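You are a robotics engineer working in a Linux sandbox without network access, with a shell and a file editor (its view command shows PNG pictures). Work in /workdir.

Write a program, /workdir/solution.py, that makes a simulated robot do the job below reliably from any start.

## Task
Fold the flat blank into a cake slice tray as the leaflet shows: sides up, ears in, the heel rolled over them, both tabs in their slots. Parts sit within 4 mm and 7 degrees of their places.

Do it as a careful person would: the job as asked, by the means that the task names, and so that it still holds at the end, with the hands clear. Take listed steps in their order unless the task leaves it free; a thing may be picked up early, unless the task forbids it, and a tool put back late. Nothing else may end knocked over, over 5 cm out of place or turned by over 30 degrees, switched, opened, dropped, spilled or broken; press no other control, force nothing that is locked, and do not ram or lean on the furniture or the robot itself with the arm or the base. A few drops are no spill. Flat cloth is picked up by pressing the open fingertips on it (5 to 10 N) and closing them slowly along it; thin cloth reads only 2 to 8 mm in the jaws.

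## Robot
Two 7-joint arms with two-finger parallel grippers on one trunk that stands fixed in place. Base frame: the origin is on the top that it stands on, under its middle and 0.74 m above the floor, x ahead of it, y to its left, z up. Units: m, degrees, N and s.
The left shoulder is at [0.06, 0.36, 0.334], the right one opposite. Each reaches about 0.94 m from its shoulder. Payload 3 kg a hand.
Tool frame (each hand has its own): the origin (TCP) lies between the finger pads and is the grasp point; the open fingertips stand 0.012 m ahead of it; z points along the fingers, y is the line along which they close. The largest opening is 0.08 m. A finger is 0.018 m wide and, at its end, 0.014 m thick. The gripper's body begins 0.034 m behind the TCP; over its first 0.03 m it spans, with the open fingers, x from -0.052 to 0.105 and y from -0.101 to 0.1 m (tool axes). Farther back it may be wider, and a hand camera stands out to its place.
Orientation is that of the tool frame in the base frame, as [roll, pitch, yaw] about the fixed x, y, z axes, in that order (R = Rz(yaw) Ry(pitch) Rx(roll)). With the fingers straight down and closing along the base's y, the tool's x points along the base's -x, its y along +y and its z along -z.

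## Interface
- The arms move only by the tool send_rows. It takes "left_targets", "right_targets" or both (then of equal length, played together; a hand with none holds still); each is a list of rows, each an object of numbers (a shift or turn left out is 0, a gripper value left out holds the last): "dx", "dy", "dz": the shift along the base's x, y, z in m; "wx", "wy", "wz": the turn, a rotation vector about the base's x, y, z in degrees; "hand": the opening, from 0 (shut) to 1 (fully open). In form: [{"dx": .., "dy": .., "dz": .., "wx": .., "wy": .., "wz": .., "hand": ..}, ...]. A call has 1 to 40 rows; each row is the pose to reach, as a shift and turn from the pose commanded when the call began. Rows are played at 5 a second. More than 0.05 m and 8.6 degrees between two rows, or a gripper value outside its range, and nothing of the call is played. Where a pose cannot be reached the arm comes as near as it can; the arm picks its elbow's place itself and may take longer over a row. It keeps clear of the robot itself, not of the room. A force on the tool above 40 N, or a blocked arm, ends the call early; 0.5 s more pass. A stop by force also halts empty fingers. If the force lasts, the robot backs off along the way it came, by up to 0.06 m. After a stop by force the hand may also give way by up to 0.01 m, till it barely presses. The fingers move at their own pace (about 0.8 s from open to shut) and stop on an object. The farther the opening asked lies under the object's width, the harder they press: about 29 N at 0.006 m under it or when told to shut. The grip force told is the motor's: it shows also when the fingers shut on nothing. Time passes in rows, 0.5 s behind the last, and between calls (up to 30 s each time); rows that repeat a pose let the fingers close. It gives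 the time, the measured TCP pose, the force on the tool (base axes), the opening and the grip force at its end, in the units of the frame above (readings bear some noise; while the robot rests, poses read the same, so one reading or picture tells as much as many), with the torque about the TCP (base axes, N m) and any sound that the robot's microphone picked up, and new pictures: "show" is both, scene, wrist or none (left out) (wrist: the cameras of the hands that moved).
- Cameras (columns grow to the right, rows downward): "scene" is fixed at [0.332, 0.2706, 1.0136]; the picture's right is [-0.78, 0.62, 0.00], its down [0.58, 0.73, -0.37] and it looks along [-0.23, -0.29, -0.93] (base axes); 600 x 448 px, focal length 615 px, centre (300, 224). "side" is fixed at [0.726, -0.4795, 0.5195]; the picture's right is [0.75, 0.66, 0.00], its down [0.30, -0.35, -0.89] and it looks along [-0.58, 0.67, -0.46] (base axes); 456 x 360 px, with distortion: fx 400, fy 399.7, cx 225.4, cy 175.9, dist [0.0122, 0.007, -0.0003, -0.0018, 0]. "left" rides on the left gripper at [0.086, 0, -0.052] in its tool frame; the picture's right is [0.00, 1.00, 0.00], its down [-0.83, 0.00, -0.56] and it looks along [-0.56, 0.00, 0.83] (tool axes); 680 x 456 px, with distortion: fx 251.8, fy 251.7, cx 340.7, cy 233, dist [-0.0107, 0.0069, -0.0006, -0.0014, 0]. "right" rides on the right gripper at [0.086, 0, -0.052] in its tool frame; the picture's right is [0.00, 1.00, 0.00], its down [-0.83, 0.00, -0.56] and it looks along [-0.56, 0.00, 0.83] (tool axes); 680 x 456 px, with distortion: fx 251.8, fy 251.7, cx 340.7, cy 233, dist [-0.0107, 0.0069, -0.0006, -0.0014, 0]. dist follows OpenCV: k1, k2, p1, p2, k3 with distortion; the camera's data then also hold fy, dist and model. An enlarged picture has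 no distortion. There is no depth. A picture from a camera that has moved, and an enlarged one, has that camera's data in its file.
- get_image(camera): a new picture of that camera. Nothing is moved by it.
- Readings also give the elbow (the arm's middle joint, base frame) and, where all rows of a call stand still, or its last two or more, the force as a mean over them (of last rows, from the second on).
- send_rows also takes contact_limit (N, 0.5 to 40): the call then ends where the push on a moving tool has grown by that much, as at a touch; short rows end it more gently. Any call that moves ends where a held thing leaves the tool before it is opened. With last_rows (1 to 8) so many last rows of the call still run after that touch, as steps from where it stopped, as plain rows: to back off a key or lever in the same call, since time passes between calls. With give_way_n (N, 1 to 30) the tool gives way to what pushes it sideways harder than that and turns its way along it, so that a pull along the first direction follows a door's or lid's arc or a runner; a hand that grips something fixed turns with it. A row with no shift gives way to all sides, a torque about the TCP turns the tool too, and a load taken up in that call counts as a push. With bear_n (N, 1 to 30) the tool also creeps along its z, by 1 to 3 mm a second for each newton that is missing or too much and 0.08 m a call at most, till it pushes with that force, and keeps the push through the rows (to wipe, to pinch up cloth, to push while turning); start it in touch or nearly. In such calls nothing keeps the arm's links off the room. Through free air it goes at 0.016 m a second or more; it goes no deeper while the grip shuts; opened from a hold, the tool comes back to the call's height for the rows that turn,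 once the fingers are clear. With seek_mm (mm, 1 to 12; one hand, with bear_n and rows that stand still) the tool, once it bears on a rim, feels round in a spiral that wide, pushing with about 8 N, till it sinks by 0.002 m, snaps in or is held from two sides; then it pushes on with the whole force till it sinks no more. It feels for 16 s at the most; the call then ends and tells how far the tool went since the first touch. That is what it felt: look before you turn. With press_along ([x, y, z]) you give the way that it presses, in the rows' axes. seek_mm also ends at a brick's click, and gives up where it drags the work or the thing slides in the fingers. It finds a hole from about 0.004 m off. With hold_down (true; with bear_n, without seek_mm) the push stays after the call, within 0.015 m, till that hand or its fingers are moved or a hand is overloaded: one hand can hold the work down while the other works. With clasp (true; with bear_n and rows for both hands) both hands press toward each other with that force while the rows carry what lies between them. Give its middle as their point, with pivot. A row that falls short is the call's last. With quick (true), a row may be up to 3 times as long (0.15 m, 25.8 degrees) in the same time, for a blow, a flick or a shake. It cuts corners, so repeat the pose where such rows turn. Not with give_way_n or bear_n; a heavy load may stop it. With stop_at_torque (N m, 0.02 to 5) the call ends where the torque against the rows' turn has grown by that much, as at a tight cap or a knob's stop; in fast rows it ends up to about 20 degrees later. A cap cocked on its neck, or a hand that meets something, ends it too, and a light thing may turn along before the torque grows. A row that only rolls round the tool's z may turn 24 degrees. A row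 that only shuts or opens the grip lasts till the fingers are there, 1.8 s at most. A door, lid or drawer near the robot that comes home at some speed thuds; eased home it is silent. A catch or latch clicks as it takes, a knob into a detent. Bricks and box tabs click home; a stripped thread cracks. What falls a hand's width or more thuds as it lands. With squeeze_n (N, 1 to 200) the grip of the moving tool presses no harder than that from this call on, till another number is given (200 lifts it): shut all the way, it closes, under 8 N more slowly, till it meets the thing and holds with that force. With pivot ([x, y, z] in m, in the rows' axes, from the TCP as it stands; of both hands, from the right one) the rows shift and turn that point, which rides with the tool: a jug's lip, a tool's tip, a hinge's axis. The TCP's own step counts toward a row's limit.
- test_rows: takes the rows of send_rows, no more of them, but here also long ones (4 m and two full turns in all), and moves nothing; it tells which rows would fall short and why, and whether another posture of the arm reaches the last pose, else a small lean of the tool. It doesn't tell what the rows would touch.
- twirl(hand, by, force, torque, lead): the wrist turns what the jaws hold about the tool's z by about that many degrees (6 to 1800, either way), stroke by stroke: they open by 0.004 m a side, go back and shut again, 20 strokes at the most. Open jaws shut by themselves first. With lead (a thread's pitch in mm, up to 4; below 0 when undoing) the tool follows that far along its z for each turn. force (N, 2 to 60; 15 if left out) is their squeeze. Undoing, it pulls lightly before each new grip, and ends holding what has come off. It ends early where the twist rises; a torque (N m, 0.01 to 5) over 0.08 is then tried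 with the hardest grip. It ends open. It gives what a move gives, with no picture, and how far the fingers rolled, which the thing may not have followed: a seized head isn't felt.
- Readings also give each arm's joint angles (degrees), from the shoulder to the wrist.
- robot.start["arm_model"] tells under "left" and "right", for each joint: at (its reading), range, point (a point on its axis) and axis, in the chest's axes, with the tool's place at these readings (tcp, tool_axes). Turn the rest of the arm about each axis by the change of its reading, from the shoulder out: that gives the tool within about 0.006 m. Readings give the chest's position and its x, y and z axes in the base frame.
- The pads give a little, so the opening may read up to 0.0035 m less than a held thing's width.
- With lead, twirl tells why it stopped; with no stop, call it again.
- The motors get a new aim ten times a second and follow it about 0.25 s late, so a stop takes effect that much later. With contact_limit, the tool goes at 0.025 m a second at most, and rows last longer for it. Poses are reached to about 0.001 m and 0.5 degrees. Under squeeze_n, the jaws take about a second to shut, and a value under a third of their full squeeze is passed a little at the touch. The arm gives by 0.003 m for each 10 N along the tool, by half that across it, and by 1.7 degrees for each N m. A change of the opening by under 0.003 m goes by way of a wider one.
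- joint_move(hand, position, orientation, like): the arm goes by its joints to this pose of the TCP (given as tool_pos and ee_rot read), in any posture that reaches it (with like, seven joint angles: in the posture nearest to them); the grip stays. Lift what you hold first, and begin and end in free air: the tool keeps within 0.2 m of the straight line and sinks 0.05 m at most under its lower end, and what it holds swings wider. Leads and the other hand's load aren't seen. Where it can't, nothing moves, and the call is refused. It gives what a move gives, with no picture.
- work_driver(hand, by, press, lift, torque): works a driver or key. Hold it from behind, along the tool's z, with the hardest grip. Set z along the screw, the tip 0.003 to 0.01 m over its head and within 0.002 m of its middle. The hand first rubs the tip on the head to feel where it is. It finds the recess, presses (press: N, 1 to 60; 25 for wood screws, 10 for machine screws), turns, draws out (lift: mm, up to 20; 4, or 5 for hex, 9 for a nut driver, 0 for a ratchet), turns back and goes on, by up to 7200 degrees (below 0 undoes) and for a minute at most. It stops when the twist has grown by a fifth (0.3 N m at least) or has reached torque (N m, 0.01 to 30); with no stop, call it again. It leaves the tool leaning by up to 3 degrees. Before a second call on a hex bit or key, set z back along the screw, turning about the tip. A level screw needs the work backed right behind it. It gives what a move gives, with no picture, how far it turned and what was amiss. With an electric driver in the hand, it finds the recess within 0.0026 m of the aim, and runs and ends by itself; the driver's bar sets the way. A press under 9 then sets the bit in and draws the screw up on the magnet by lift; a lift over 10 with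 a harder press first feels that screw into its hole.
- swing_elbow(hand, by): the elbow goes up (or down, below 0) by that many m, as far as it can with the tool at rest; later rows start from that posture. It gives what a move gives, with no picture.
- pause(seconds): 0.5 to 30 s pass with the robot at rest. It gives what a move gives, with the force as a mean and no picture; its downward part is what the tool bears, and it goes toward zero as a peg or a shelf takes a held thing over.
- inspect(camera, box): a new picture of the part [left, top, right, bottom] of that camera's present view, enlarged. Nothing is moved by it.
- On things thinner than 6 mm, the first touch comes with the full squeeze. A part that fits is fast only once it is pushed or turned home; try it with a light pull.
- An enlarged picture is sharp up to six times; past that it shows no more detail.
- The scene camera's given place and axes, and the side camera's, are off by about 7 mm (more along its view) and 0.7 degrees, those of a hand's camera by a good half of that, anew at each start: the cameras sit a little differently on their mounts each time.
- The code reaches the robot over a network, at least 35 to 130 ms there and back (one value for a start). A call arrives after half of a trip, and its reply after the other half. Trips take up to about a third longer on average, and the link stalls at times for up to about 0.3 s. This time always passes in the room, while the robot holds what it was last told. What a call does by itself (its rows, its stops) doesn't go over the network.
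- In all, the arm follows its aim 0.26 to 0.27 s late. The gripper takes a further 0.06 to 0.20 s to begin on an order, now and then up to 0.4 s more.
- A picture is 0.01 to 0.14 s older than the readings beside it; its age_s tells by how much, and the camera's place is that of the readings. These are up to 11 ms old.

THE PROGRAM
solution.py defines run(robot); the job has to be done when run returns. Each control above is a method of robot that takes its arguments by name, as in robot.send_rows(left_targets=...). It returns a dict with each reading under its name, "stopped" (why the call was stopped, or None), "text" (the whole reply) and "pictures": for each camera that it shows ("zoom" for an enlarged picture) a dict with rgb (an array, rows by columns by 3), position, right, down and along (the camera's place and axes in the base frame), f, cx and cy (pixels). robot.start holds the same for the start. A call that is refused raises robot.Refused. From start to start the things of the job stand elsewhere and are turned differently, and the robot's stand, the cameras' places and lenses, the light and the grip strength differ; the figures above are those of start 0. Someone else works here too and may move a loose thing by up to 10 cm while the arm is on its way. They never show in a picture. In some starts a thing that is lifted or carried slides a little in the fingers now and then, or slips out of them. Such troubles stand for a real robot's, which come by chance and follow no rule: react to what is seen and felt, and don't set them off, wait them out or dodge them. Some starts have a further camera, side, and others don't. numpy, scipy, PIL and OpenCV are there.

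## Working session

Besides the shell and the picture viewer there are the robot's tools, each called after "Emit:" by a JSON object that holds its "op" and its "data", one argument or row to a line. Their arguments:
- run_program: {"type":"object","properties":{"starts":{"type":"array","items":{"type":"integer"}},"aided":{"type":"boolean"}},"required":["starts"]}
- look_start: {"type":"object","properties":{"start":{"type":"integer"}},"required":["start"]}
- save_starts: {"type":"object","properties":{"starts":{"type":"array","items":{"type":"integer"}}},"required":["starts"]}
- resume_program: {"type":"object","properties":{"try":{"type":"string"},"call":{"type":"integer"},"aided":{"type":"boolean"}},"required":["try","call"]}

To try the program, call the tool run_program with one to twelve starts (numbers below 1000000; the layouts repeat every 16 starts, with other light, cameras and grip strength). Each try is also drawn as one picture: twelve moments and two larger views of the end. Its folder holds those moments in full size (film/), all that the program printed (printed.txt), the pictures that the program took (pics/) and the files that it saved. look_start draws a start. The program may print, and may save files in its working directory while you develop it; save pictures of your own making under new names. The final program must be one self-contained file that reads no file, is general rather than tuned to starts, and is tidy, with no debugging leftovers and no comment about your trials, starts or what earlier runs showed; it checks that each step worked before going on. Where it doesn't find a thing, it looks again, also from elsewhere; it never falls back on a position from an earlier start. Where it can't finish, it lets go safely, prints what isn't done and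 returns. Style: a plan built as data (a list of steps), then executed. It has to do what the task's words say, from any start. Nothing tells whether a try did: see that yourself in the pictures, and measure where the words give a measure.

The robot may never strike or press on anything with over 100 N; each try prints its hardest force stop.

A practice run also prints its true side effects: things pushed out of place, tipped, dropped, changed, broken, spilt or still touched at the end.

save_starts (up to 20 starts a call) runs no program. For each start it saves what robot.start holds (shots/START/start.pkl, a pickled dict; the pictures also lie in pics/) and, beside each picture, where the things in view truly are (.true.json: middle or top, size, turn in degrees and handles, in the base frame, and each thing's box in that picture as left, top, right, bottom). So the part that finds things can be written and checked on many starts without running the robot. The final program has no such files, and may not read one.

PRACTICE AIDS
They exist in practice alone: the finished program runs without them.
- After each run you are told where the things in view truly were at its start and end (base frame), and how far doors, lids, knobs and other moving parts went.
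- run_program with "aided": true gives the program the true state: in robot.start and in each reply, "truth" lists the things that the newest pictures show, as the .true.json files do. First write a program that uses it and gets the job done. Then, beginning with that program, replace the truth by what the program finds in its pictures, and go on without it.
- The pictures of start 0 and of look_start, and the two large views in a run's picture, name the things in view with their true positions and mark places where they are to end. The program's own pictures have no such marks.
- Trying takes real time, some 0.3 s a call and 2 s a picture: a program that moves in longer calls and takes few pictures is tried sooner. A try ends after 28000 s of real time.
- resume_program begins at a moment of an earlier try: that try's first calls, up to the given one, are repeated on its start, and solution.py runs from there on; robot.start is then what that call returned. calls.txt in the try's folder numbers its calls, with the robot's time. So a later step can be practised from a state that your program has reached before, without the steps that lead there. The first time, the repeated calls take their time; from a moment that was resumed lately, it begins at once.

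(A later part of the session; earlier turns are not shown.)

Emit:
{"op": "run_program", "data": {
  "starts": [1024,1025,1026,1027,1042,1038,1058,1040,1041,1043,1054,1074],
  "aided": false
}}

```text
start 1024: the program ran to its end; ended at 540 s after 259 calls; force stops 0; side effects: none; picture: runs/090_start1024/film.png
truly, at the start (base frame, m): cake slice blank middle [0.193, 0.028, 0.001], turned -153.0 degrees; letter k block middle [0.23, 0.48, 0.012], turned 98.0 degrees; letter b block middle [0.22, 0.55, 0.012], turned 84.0 degrees; cake slice blank left ear middle [0.229, 0.157, 0.001], turned to -0.0 degrees (shut 107.0, open 0.0); letter y block middle [0.15, 0.49, 0.012], turned -87.0 degrees
truly, at the end (base frame, m): cake slice blank middle [0.258, 0.206, 0.001], turned -21.0 degrees
truly, parts that move: cake slice blank left ear turns from 107 (shut) to 0 (open) degrees: -0 at the start, -0 to 107 on the way, 106.9 at the end; cake slice blank left side turns from 90 (shut) to 0 (open) degrees: -0 at the start, -0 to 116.8 on the way, 87.3 at the end; cake slice blank heel wall turns from 90 (shut) to 0 (open) degrees: -0 at the start, -0.1 to 90.7 on the way, 90.3 at the end; cake slice blank wall top turns from 90 (shut) to 0 (open) degrees: -0 at the start, -0 to 103.9 on the way, 87.1 at the end; cake slice blank inner wall turns from 90 (shut) to 0 (open) degrees: -0 at the start, -0 to 99.9 on the way, 92.4 at the end; cake slice blank right side turns from 90 (shut) to 0 (open) degrees: -0 at the start, -0 to 119.6 on the way, 89 at the end; cake slice blank right ear turns from 107 (shut) to 0 (open) degrees: -0 at the start, -0 to 107.5 on the way, 107 at the end
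the tray is folded

start 1025: the program ran to its end; ended at 505 s after 268 calls; force stops 0; side effects: none; picture: runs/090_start1025/film.png
truly, at the start (base frame, m): cake slice blank middle [0.17, -0.008, 0.001], turned 9.0 degrees; leaflet middle [0.437, 0.021, 0.133], turned -75.0 degrees; cake slice blank inner wall middle [0.198, -0.186, 0.001], turned to -0.0 degrees (shut 90.0, open 0.0); cake slice blank right ear middle [0.275, -0.091, 0.001], turned to -0.0 degrees (shut 107.0, open 0.0); cake slice blank wall top middle [0.193, -0.156, 0.001], turned to -0.0 degrees (shut 90.0, open 0.0); cake slice blank heel wall middle [0.188, -0.124, 0.001], turned to -0.0 degrees (shut 90.0, open 0.0); cake slice blank right side middle [0.226, 0.011, 0.001], turned to -0.0 degrees (shut 90.0, open 0.0)
truly, at the end (base frame, m): cake slice blank middle [0.269, -0.167, 0.001], turned -174.0 degrees
truly, parts that move: cake slice blank inner wall turns from 90 (shut) to 0 (open) degrees: -0 at the start, -0 to 102.6 on the way, 92.6 at the end; cake slice blank right ear turns from 107 (shut) to 0 (open) degrees: -0 at the start, -0 to 107 on the way, 106.9 at the end; cake slice blank wall top turns from 90 (shut) to 0 (open) degrees: -0 at the start, -0 to 102.8 on the way, 87 at the end; cake slice blank heel wall turns from 90 (shut) to 0 (open) degrees: -0 at the start, -0.1 to 90.9 on the way, 90.4 at the end; cake slice blank right side turns from 90 (shut) to 0 (open) degrees: -0 at the start, -0 to 115.4 on the way, 86.9 at the end; cake slice blank left side turns from 90 (shut) to 0 (open) degrees: -0 at the start, -0 to 120.2 on the way, 88.5 at the end; cake slice blank left ear turns from 107 (shut) to 0 (open) degrees: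 -0 at the start, -0 to 133.6 on the way, 107 at the end
the tray is folded

start 1026: the program ran to its end; ended at 925 s after 448 calls; force stops 0; side effects: none; picture: runs/090_start1026/film.png
truly, at the start (base frame, m): cake slice blank middle [0.086, -0.157, 0.001], turned -87.0 degrees; leaflet middle [0.376, -0.102, 0.133], turned -85.0 degrees; letter y block middle [0.05, -0.59, 0.012], turned 93.0 degrees; letter e block middle [0.06, -0.66, 0.012], turned -80.0 degrees; leaflet middle [0.389, -0.91, 0.133], turned -90.0 degrees
truly, at the end (base frame, m): cake slice blank middle [0.258, -0.335, 0.001], turned -161.0 degrees
truly, parts that move: cake slice blank left side turns from 90 (shut) to 0 (open) degrees: -0 at the start, -0 to 118.4 on the way, 88.6 at the end; cake slice blank right side turns from 90 (shut) to 0 (open) degrees: -0 at the start, -0 to 118.2 on the way, 88.3 at the end; cake slice blank left ear turns from 107 (shut) to 0 (open) degrees: -0 at the start, -0 to 107.5 on the way, 106.9 at the end; cake slice blank heel wall turns from 90 (shut) to 0 (open) degrees: -0 at the start, -0.2 to 90.8 on the way, 90 at the end; cake slice blank right ear turns from 107 (shut) to 0 (open) degrees: -0 at the start, -0 to 107.3 on the way, 106.9 at the end; cake slice blank wall top turns from 90 (shut) to 0 (open) degrees: -0 at the start, -0.1 to 103.3 on the way, 87 at the end; cake slice blank inner wall turns from 90 (shut) to 0 (open) degrees: -0 at the start, -0.1 to 105.2 on the way, 92.3 at the end
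the tray is folded

start 1027: the program ran to its end; ended at 492 s after 236 calls; force stops 0; side effects: none; picture: runs/090_start1027/film.png
truly, at the start (base frame, m): cake slice blank middle [0.17, -0.032, 0.001], turned 68.0 degrees; leaflet middle [0.504, 0.01, 0.133], turned -89.0 degrees; cake slice blank right ear middle [0.295, 0.016, 0.001], turned to -0.0 degrees (shut 107.0, open 0.0); cake slice blank inner wall middle [0.338, -0.098, 0.001], turned to -0.0 degrees (shut 90.0, open 0.0); cake slice blank wall top middle [0.31, -0.087, 0.001], turned to -0.0 degrees (shut 90.0, open 0.0); leaflet middle [0.489, -0.81, 0.133], turned -90.0 degrees; cake slice blank heel wall middle [0.28, -0.075, 0.001], turned to -0.0 degrees (shut 90.0, open 0.0); letter y block middle [0.15, -0.49, 0.012], turned 93.0 degrees; letter e block middle [0.16, -0.56, 0.012], turned -80.0 degrees
truly, at the end (base frame, m): cake slice blank middle [0.34, -0.008, 0.001], turned 0.0 degrees
truly, parts that move: cake slice blank right ear turns from 107 (shut) to 0 (open) degrees: -0 at the start, -0 to 107.5 on the way, 106.9 at the end; cake slice blank inner wall turns from 90 (shut) to 0 (open) degrees: -0 at the start, -0 to 102.5 on the way, 92.1 at the end; cake slice blank wall top turns from 90 (shut) to 0 (open) degrees: -0 at the start, -0 to 105.2 on the way, 87.1 at the end; cake slice blank heel wall turns from 90 (shut) to 0 (open) degrees: -0 at the start, -0.1 to 91.1 on the way, 90.2 at the end; cake slice blank left side turns from 90 (shut) to 0 (open) degrees: -0 at the start, -0 to 118.6 on the way, 87.6 at the end; cake slice blank right side turns from 90 (shut) to 0 (open) degrees: -0 at the start, -0 to 115.9 on the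 way, 87.8 at the end; cake slice blank left ear turns from 107 (shut) to 0 (open) degrees: -0 at the start, -0 to 107.5 on the way, 106.9 at the end
the tray is folded

start 1042: the program ran to its end; ended at 967 s after 482 calls; force stops 0; side effects: none; picture: runs/090_start1042/film.png
truly, at the start (base frame, m): cake slice blank middle [0.086, -0.157, 0.001], turned -87.0 degrees; leaflet middle [0.376, -0.102, 0.133], turned -85.0 degrees; cake slice blank right side middle [0.1, -0.214, 0.001], turned to -0.0 degrees (shut 90.0, open 0.0)
truly, at the end (base frame, m): cake slice blank middle [0.238, 0.239, 0.001], turned -60.0 degrees
truly, parts that move: cake slice blank right side turns from 90 (shut) to 0 (open) degrees: -0 at the start, -0 to 116.9 on the way, 88.1 at the end; cake slice blank left side turns from 90 (shut) to 0 (open) degrees: -0 at the start, -0 to 118.2 on the way, 87 at the end; cake slice blank left ear turns from 107 (shut) to 0 (open) degrees: -0 at the start, -0 to 107 on the way, 106.9 at the end; cake slice blank heel wall turns from 90 (shut) to 0 (open) degrees: -0 at the start, -0.2 to 90.8 on the way, 90.4 at the end; cake slice blank right ear turns from 107 (shut) to 0 (open) degrees: -0 at the start, -0 to 107.3 on the way, 107 at the end; cake slice blank wall top turns from 90 (shut) to 0 (open) degrees: -0 at the start, -0.1 to 104 on the way, 87.1 at the end; cake slice blank inner wall turns from 90 (shut) to 0 (open) degrees: -0 at the start, -0.1 to 106.5 on the way, 92.8 at the end
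the tray is folded

start 1038: the program ran to its end; ended at 794 s after 439 calls; force stops 0; side effects: none; picture: runs/090_start1038/film.png
truly, at the start (base frame, m): cake slice blank middle [0.076, -0.194, 0.001], turned 124.0 degrees; leaflet middle [0.409, 0.026, 0.133], turned -81.0 degrees; cake slice blank inner wall middle [0.225, -0.092, 0.001], turned to -0.0 degrees (shut 90.0, open 0.0); leaflet middle [0.439, -0.86, 0.133], turned -90.0 degrees; cake slice blank wall top middle [0.2, -0.109, 0.001], turned to -0.0 degrees (shut 90.0, open 0.0); cake slice blank left ear middle [0.208, -0.213, 0.001], turned to -0.0 degrees (shut 107.0, open 0.0)
truly, at the end (base frame, m): cake slice blank middle [0.279, -0.207, 0.001], turned -159.0 degrees
truly, parts that move: cake slice blank inner wall turns from 90 (shut) to 0 (open) degrees: -0 at the start, -0.1 to 105.2 on the way, 92.7 at the end; cake slice blank wall top turns from 90 (shut) to 0 (open) degrees: -0 at the start, -0 to 102.9 on the way, 86.6 at the end; cake slice blank left ear turns from 107 (shut) to 0 (open) degrees: -0 at the start, -0 to 107.3 on the way, 106.9 at the end; cake slice blank heel wall turns from 90 (shut) to 0 (open) degrees: -0 at the start, -0.1 to 91.1 on the way, 90.2 at the end; cake slice blank right ear turns from 107 (shut) to 0 (open) degrees: -0 at the start, -0 to 107.3 on the way, 106.9 at the end; cake slice blank left side turns from 90 (shut) to 0 (open) degrees: -0 at the start, -0 to 116.7 on the way, 87.6 at the end; cake slice blank right side turns from 90 (shut) to 0 (open) degrees: -0 at the start, -0 to 118.1 on the way, 87.5 at the end
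the tray is folded

start 1058: the program ran to its end; ended at 1099 s after 536 calls; force stops 2, the hardest at 40 N; side effects: none; picture: runs/090_start1058/film.png
truly, at the start (base frame, m): cake slice blank middle [0.086, -0.157, 0.001], turned -87.0 degrees; leaflet middle [0.376, -0.103, 0.133], turned -85.0 degrees; letter y block middle [0.05, -0.59, 0.012], turned 93.0 degrees; cake slice blank right side middle [0.1, -0.214, 0.001], turned to -0.0 degrees (shut 90.0, open 0.0); letter e block middle [0.06, -0.66, 0.012], turned -80.0 degrees
truly, at the end (base frame, m): cake slice blank middle [0.257, -0.329, 0.001], turned -160.0 degrees
truly, parts that move: cake slice blank right side turns from 90 (shut) to 0 (open) degrees: -0 at the start, -0 to 119.9 on the way, 88 at the end; cake slice blank left side turns from 90 (shut) to 0 (open) degrees: -0 at the start, -0 to 119.3 on the way, 88.4 at the end; cake slice blank left ear turns from 107 (shut) to 0 (open) degrees: -0 at the start, -0 to 107.3 on the way, 106.9 at the end; cake slice blank heel wall turns from 90 (shut) to 0 (open) degrees: -0 at the start, -0.1 to 90.8 on the way, 90.1 at the end; cake slice blank wall top turns from 90 (shut) to 0 (open) degrees: -0 at the start, -0.1 to 103.1 on the way, 87 at the end; cake slice blank right ear turns from 107 (shut) to 0 (open) degrees: -0 at the start, -0 to 107.2 on the way, 106.9 at the end; cake slice blank inner wall turns from 90 (shut) to 0 (open) degrees: -0 at the start, -0 to 100.1 on the way, 92.3 at the end
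measure the blank and the cameras: the blank did not lie still
fold the left side up: the left hand stopped in row 5 (left hand): the force on the tool passed its limit at 40 N (the readings are from after the stop); the commanded pose is now the measured one
the tray is folded

start 1040: the program ran to its end; ended at 551 s after 259 calls; force stops 0; side effects: none; picture: runs/090_start1040/film.png
truly, at the start (base frame, m): cake slice blank middle [0.193, 0.028, 0.001], turned -153.0 degrees; letter k block middle [0.23, 0.48, 0.012], turned 98.0 degrees; letter b block middle [0.22, 0.55, 0.012], turned 84.0 degrees
truly, at the end (base frame, m): cake slice blank middle [0.26, 0.208, 0.001], turned -21.0 degrees
truly, parts that move: cake slice blank left ear turns from 107 (shut) to 0 (open) degrees: -0 at the start, -0 to 107 on the way, 106.9 at the end; cake slice blank left side turns from 90 (shut) to 0 (open) degrees: -0 at the start, -0 to 116.1 on the way, 87.2 at the end; cake slice blank right side turns from 90 (shut) to 0 (open) degrees: -0 at the start, -0 to 121.1 on the way, 88.7 at the end; cake slice blank heel wall turns from 90 (shut) to 0 (open) degrees: -0 at the start, -0.1 to 90.8 on the way, 90.3 at the end; cake slice blank wall top turns from 90 (shut) to 0 (open) degrees: -0 at the start, -0 to 104.1 on the way, 87.1 at the end; cake slice blank inner wall turns from 90 (shut) to 0 (open) degrees: -0 at the start, -0 to 107.5 on the way, 92.7 at the end; cake slice blank right ear turns from 107 (shut) to 0 (open) degrees: -0 at the start, -0 to 108.5 on the way, 107 at the end
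the tray is folded

start 1041: the program ran to its end; ended at 841 s after 451 calls; force stops 0; side effects: none; picture: runs/090_start1041/film.png
truly, at the start (base frame, m): cake slice blank middle [0.17, -0.008, 0.001], turned 9.0 degrees; leaflet middle [0.437, 0.021, 0.133], turned -75.0 degrees; cake slice blank right side middle [0.226, 0.011, 0.001], turned to -0.0 degrees (shut 90.0, open 0.0); cake slice blank right ear middle [0.275, -0.091, 0.001], turned to -0.0 degrees (shut 107.0, open 0.0); cake slice blank left side middle [0.112, -0.006, 0.001], turned to -0.0 degrees (shut 90.0, open 0.0); cake slice blank heel wall middle [0.188, -0.124, 0.001], turned to -0.0 degrees (shut 90.0, open 0.0); cake slice blank wall top middle [0.193, -0.156, 0.001], turned to -0.0 degrees (shut 90.0, open 0.0); cake slice blank inner wall middle [0.198, -0.186, 0.001], turned to -0.0 degrees (shut 90.0, open 0.0); cake slice blank left ear middle [0.096, -0.119, 0.001], turned to -0.0 degrees (shut 107.0, open 0.0)
truly, at the end (base frame, m): cake slice blank middle [0.27, -0.182, 0.001], turned -170.0 degrees
truly, parts that move: cake slice blank right side turns from 90 (shut) to 0 (open) degrees: -0 at the start, -0 to 117.1 on the way, 87.5 at the end; cake slice blank right ear turns from 107 (shut) to 0 (open) degrees: -0 at the start, -0 to 115.6 on the way, 106.9 at the end; cake slice blank left side turns from 90 (shut) to 0 (open) degrees: -0 at the start, -0 to 119 on the way, 88.5 at the end; cake slice blank heel wall turns from 90 (shut) to 0 (open) degrees: -0 at the start, -0.1 to 91.1 on the way, 90.2 at the end; cake slice blank wall top turns from 90 (shut) to 0 (open) degrees: -0 at the start, -0 to 93.1 on the way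, 85.7 at the end; cake slice blank inner wall turns from 90 (shut) to 0 (open) degrees: -0 at the start, -0 to 111.6 on the way, 93.6 at the end; cake slice blank left ear turns from 107 (shut) to 0 (open) degrees: -0 at the start, -0 to 115.3 on the way, 107 at the end
press the tabs into their slots: the tabs do not click
the tray is folded

start 1043: the program ran to its end; ended at 520 s after 248 calls; force stops 0; side effects: none; picture: runs/090_start1043/film.png
truly, at the start (base frame, m): cake slice blank middle [0.17, -0.032, 0.001], turned 68.0 degrees; leaflet middle [0.504, 0.01, 0.133], turned -89.0 degrees; cake slice blank inner wall middle [0.338, -0.098, 0.001], turned to -0.0 degrees (shut 90.0, open 0.0); cake slice blank right ear middle [0.295, 0.016, 0.001], turned to -0.0 degrees (shut 107.0, open 0.0); cake slice blank wall top middle [0.31, -0.087, 0.001], turned to -0.0 degrees (shut 90.0, open 0.0); cake slice blank left ear middle [0.228, -0.152, 0.001], turned to -0.0 degrees (shut 107.0, open 0.0)
truly, at the end (base frame, m): cake slice blank middle [0.298, 0.152, 0.001], turned 1.0 degrees
truly, parts that move: cake slice blank inner wall turns from 90 (shut) to 0 (open) degrees: -0 at the start, -0 to 107 on the way, 92.4 at the end; cake slice blank right ear turns from 107 (shut) to 0 (open) degrees: -0 at the start, -0 to 107.5 on the way, 106.9 at the end; cake slice blank wall top turns from 90 (shut) to 0 (open) degrees: -0 at the start, -0.2 to 106.2 on the way, 86.9 at the end; cake slice blank left ear turns from 107 (shut) to 0 (open) degrees: -0 at the start, -0 to 107.4 on the way, 106.9 at the end; cake slice blank left side turns from 90 (shut) to 0 (open) degrees: -0 at the start, -0 to 118.6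 on the way, 87.7 at the end; cake slice blank heel wall turns from 90 (shut) to 0 (open) degrees: -0 at the start, -0.1 to 91 on the way, 90.2 at the end; cake slice blank right side turns from 90 (shut) to 0 (open) degrees: -0 at the start, -0 to 118.4 on the way, 87.9 at the end
the tray is folded

start 1054: the program ran to its end; ended at 615 s after 329 calls; force stops 0; side effects: none; picture: runs/090_start1054/film.png
truly, at the start (base frame, m): cake slice blank middle [0.076, -0.194, 0.001], turned 124.0 degrees; leaflet middle [0.409, 0.026, 0.133], turned -81.0 degrees; cake slice blank inner wall middle [0.225, -0.092, 0.001], turned to -0.0 degrees (shut 90.0, open 0.0); cake slice blank wall top middle [0.2, -0.109, 0.001], turned to -0.0 degrees (shut 90.0, open 0.0); cake slice blank left ear middle [0.208, -0.213, 0.001], turned to -0.0 degrees (shut 107.0, open 0.0); cake slice blank heel wall middle [0.174, -0.127, 0.001], turned to -0.0 degrees (shut 90.0, open 0.0)
truly, at the end (base frame, m): cake slice blank middle [0.277, -0.209, 0.001], turned -161.0 degrees
truly, parts that move: cake slice blank inner wall turns from 90 (shut) to 0 (open) degrees: -0 at the start, -0 to 100.3 on the way, 92.5 at the end; cake slice blank wall top turns from 90 (shut) to 0 (open) degrees: -0 at the start, -0 to 103.6 on the way, 87.4 at the end; cake slice blank left ear turns from 107 (shut) to 0 (open) degrees: -0 at the start, -0 to 107 on the way, 106.9 at the end; cake slice blank heel wall turns from 90 (shut) to 0 (open) degrees: -0 at the start, -0.1 to 90.7 on the way, 90.3 at the end; cake slice blank right ear turns from 107 (shut) to 0 (open) degrees: -0 at the start, -0 to 107 on the way, 106.9 at the end; cake slice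 blank left side turns from 90 (shut) to 0 (open) degrees: -0 at the start, -0 to 118.3 on the way, 87.4 at the end; cake slice blank right side turns from 90 (shut) to 0 (open) degrees: -0 at the start, -0 to 118.1 on the way, 87.6 at the end
the tray is folded

start 1074: the program ran to its end; ended at 881 s after 449 calls; force stops 2, the hardest at 40 N; side effects: none; picture: runs/090_start1074/film.png
truly, at the start (base frame, m): cake slice blank middle [0.086, -0.157, 0.001], turned -87.0 degrees; leaflet middle [0.376, -0.102, 0.133], turned -85.0 degrees; letter y block middle [0.05, -0.59, 0.012], turned 93.0 degrees; leaflet middle [0.389, -0.91, 0.133], turned -90.0 degrees; letter e block middle [0.06, -0.66, 0.012], turned -80.0 degrees
truly, at the end (base frame, m): cake slice blank middle [0.254, -0.332, 0.001], turned -153.0 degrees
truly, parts that move: cake slice blank left side turns from 90 (shut) to 0 (open) degrees: -0 at the start, -0 to 118.9 on the way, 88.1 at the end; cake slice blank right side turns from 90 (shut) to 0 (open) degrees: -0 at the start, -0 to 120.4 on the way, 88.1 at the end; cake slice blank left ear turns from 107 (shut) to 0 (open) degrees: -0 at the start, -0 to 107.5 on the way, 106.9 at the end; cake slice blank heel wall turns from 90 (shut) to 0 (open) degrees: -0 at the start, -0.2 to 91 on the way, 90.1 at the end; cake slice blank right ear turns from 107 (shut) to 0 (open) degrees: -0 at the start, -0 to 107.5 on the way, 106.9 at the end; cake slice blank wall top turns from 90 (shut) to 0 (open) degrees: -0 at the start, -0.2 to 106.1 on the way, 87.3 at the end; cake slice blank inner wall turns from 90 (shut) to 0 (open) degrees: -0 at the start, -0.1 to 100.8 on the way, 92.3 at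 the end
the tray is folded
```

```bash
cd /workdir; md5sum solution.py runs/090_start1074/solution.py runs/089_start1012/solution.py; ls runs/090_start1041/pics/*.png | tail -8; ls runs/090_start1058/pics/*.png | head -24 | xargs -n1 basename | paste - - - - - -
```

```text
d42f0a2c8cff660a7300fb9d9e1eff50  solution.py
d42f0a2c8cff660a7300fb9d9e1eff50  runs/090_start1074/solution.py
d42f0a2c8cff660a7300fb9d9e1eff50  runs/089_start1012/solution.py
runs/090_start1041/pics/438_left.png
runs/090_start1041/pics/439_right.png
runs/090_start1041/pics/450_left.png
runs/090_start1041/pics/451_right.png
runs/090_start1041/pics/462_left.png
runs/090_start1041/pics/463_right.png
runs/090_start1041/pics/488_left.png
runs/090_start1041/pics/489_right.png
000_left.png	000_right.png	000_scene.png	000_side.png	004_scene.png	005_side.png
009_left.png	012_left.png	014_left.png	026_right.png	028_right.png	031_right.png
032_scene.png	033_side.png	034_scene.png	035_side.png	036_left.png	037_right.png
047_left.png	050_left.png	052_left.png	060_right.png	062_right.png	065_right.png
```

View /workdir/runs/090_start1041/film.png

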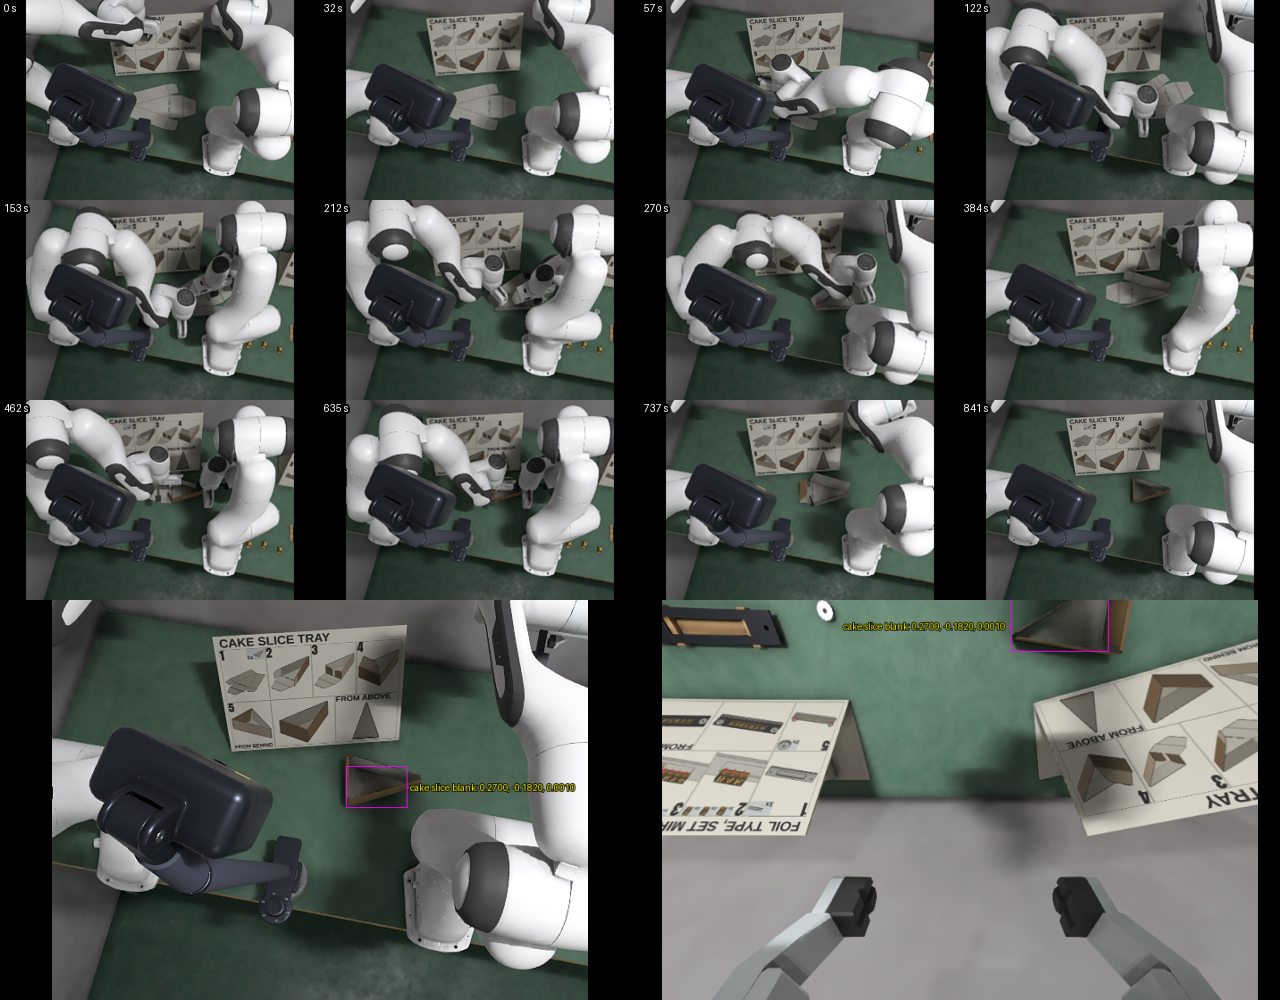

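View /workdir/runs/090_start1058/film.png

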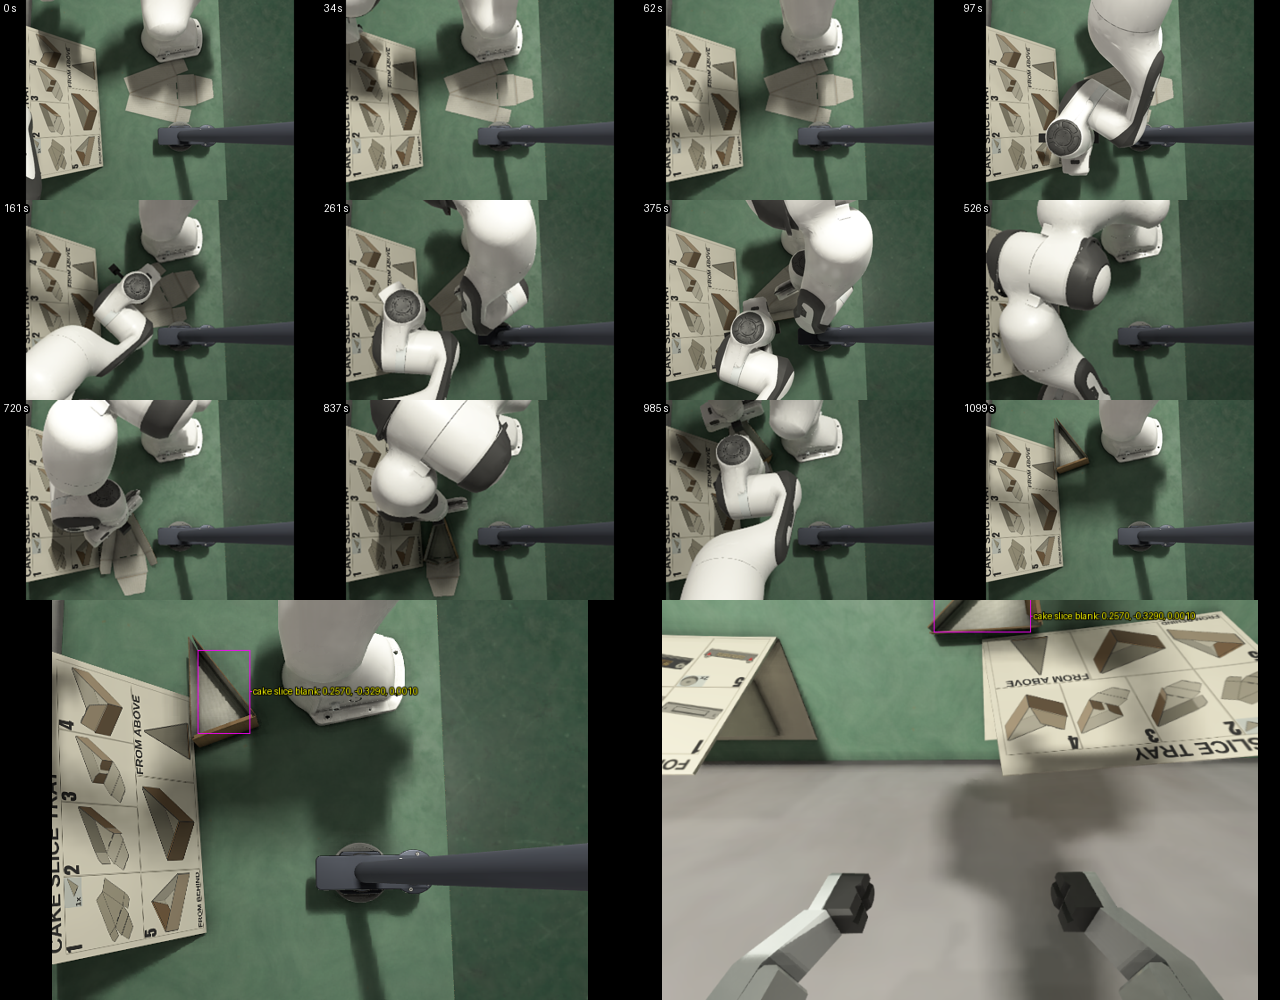

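```bash
cd /workdir; python3 - <<'E'
from PIL import Image, ImageDraw
import glob, os
runs=sorted(glob.glob('runs/089_start*'))+sorted(glob.glob('runs/090_start*'))
for name,part in (('a',runs[:12]),('b',runs[12:])):
    w,h=340,228
    o=Image.new('RGB',(w*4,h*6))
    for i,r in enumerate(part):
        ps=[p for p in sorted(glob.glob(r+'/pics/*.png')) if p.endswith(('left.png','right.png'))][-2:]
        for j,p in enumerate(ps):
            im=Image.open(p).convert('RGB').resize((w,h)); im=im.point(lambda v:int(255*(v/255)**.7))
            ImageDraw.Draw(im).text((4,4),r[-4:]+' '+os.path.basename(p),fill=(255,255,0))
            o.paste(im,((i%2*2+j)*w,i//2*h))
    o.save(f'view/ends_{name}.png')
E
grep -c "" solution.py; grep -n -i -E "truth|open\(|start [0-9]|trial|run [0-9]|debug" solution.py
```

```text
1698
```

View /workdir/view/ends_a.png

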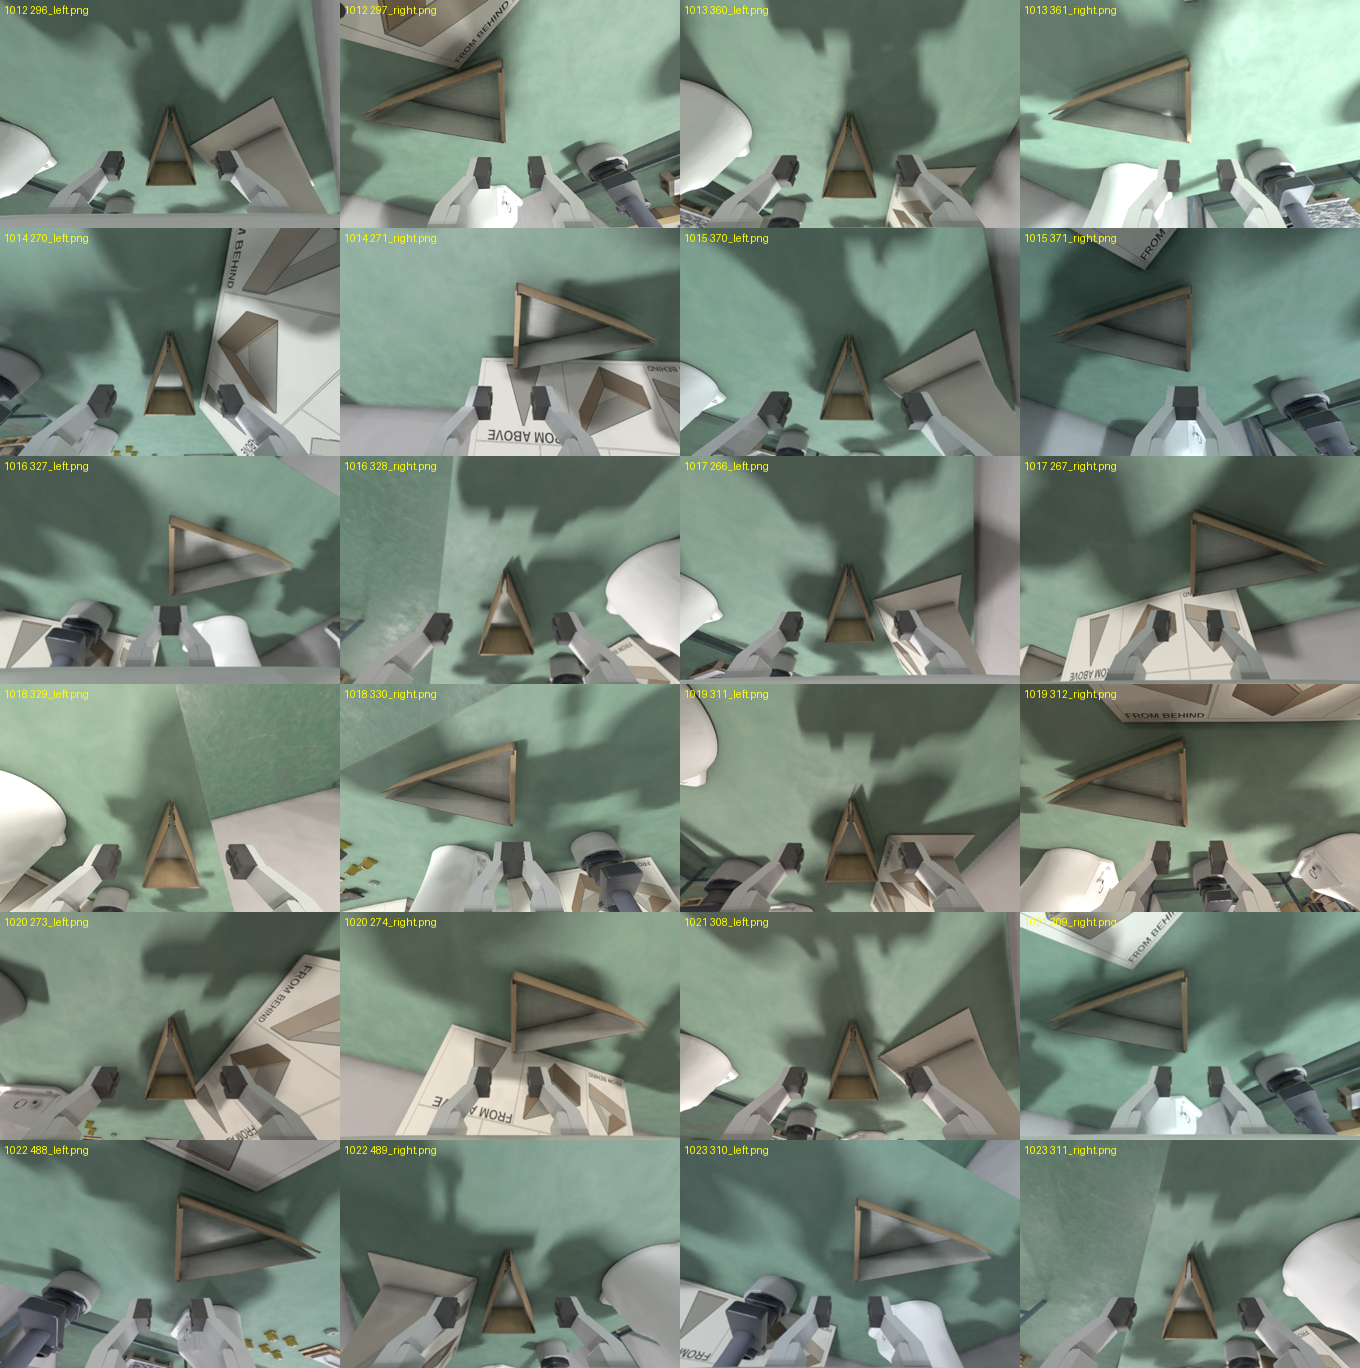

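View /workdir/view/ends_b.png

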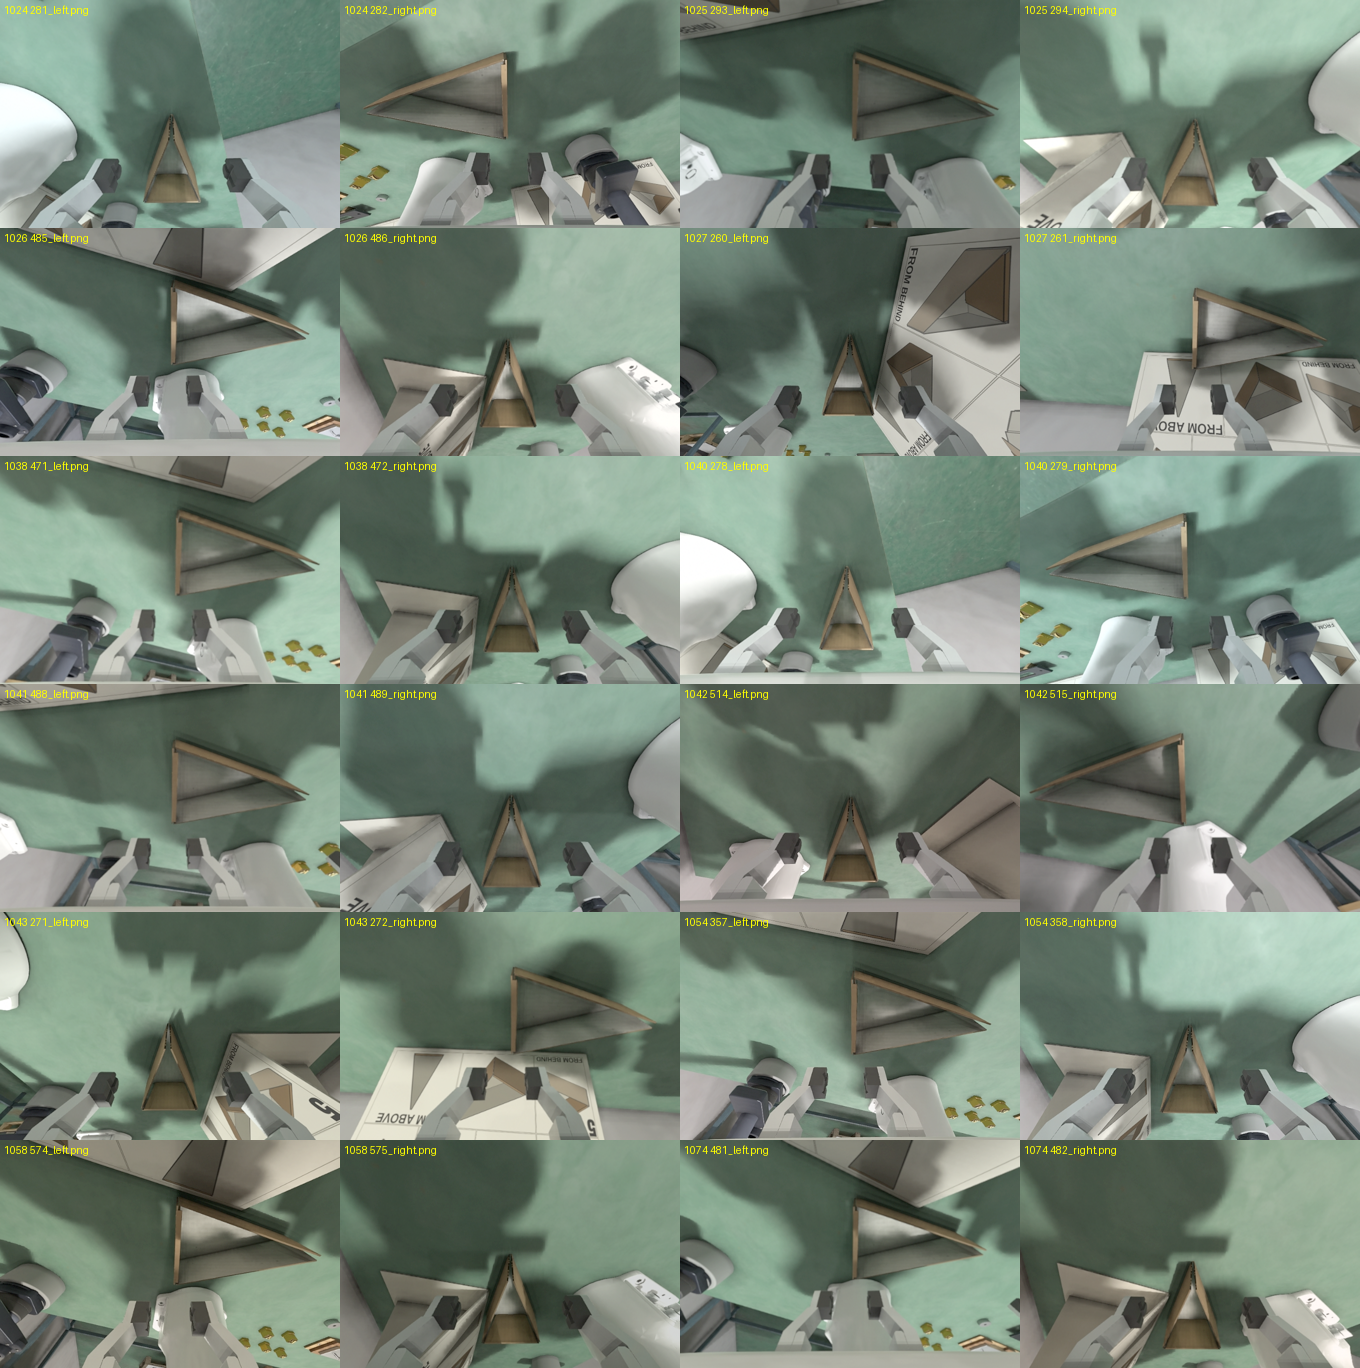

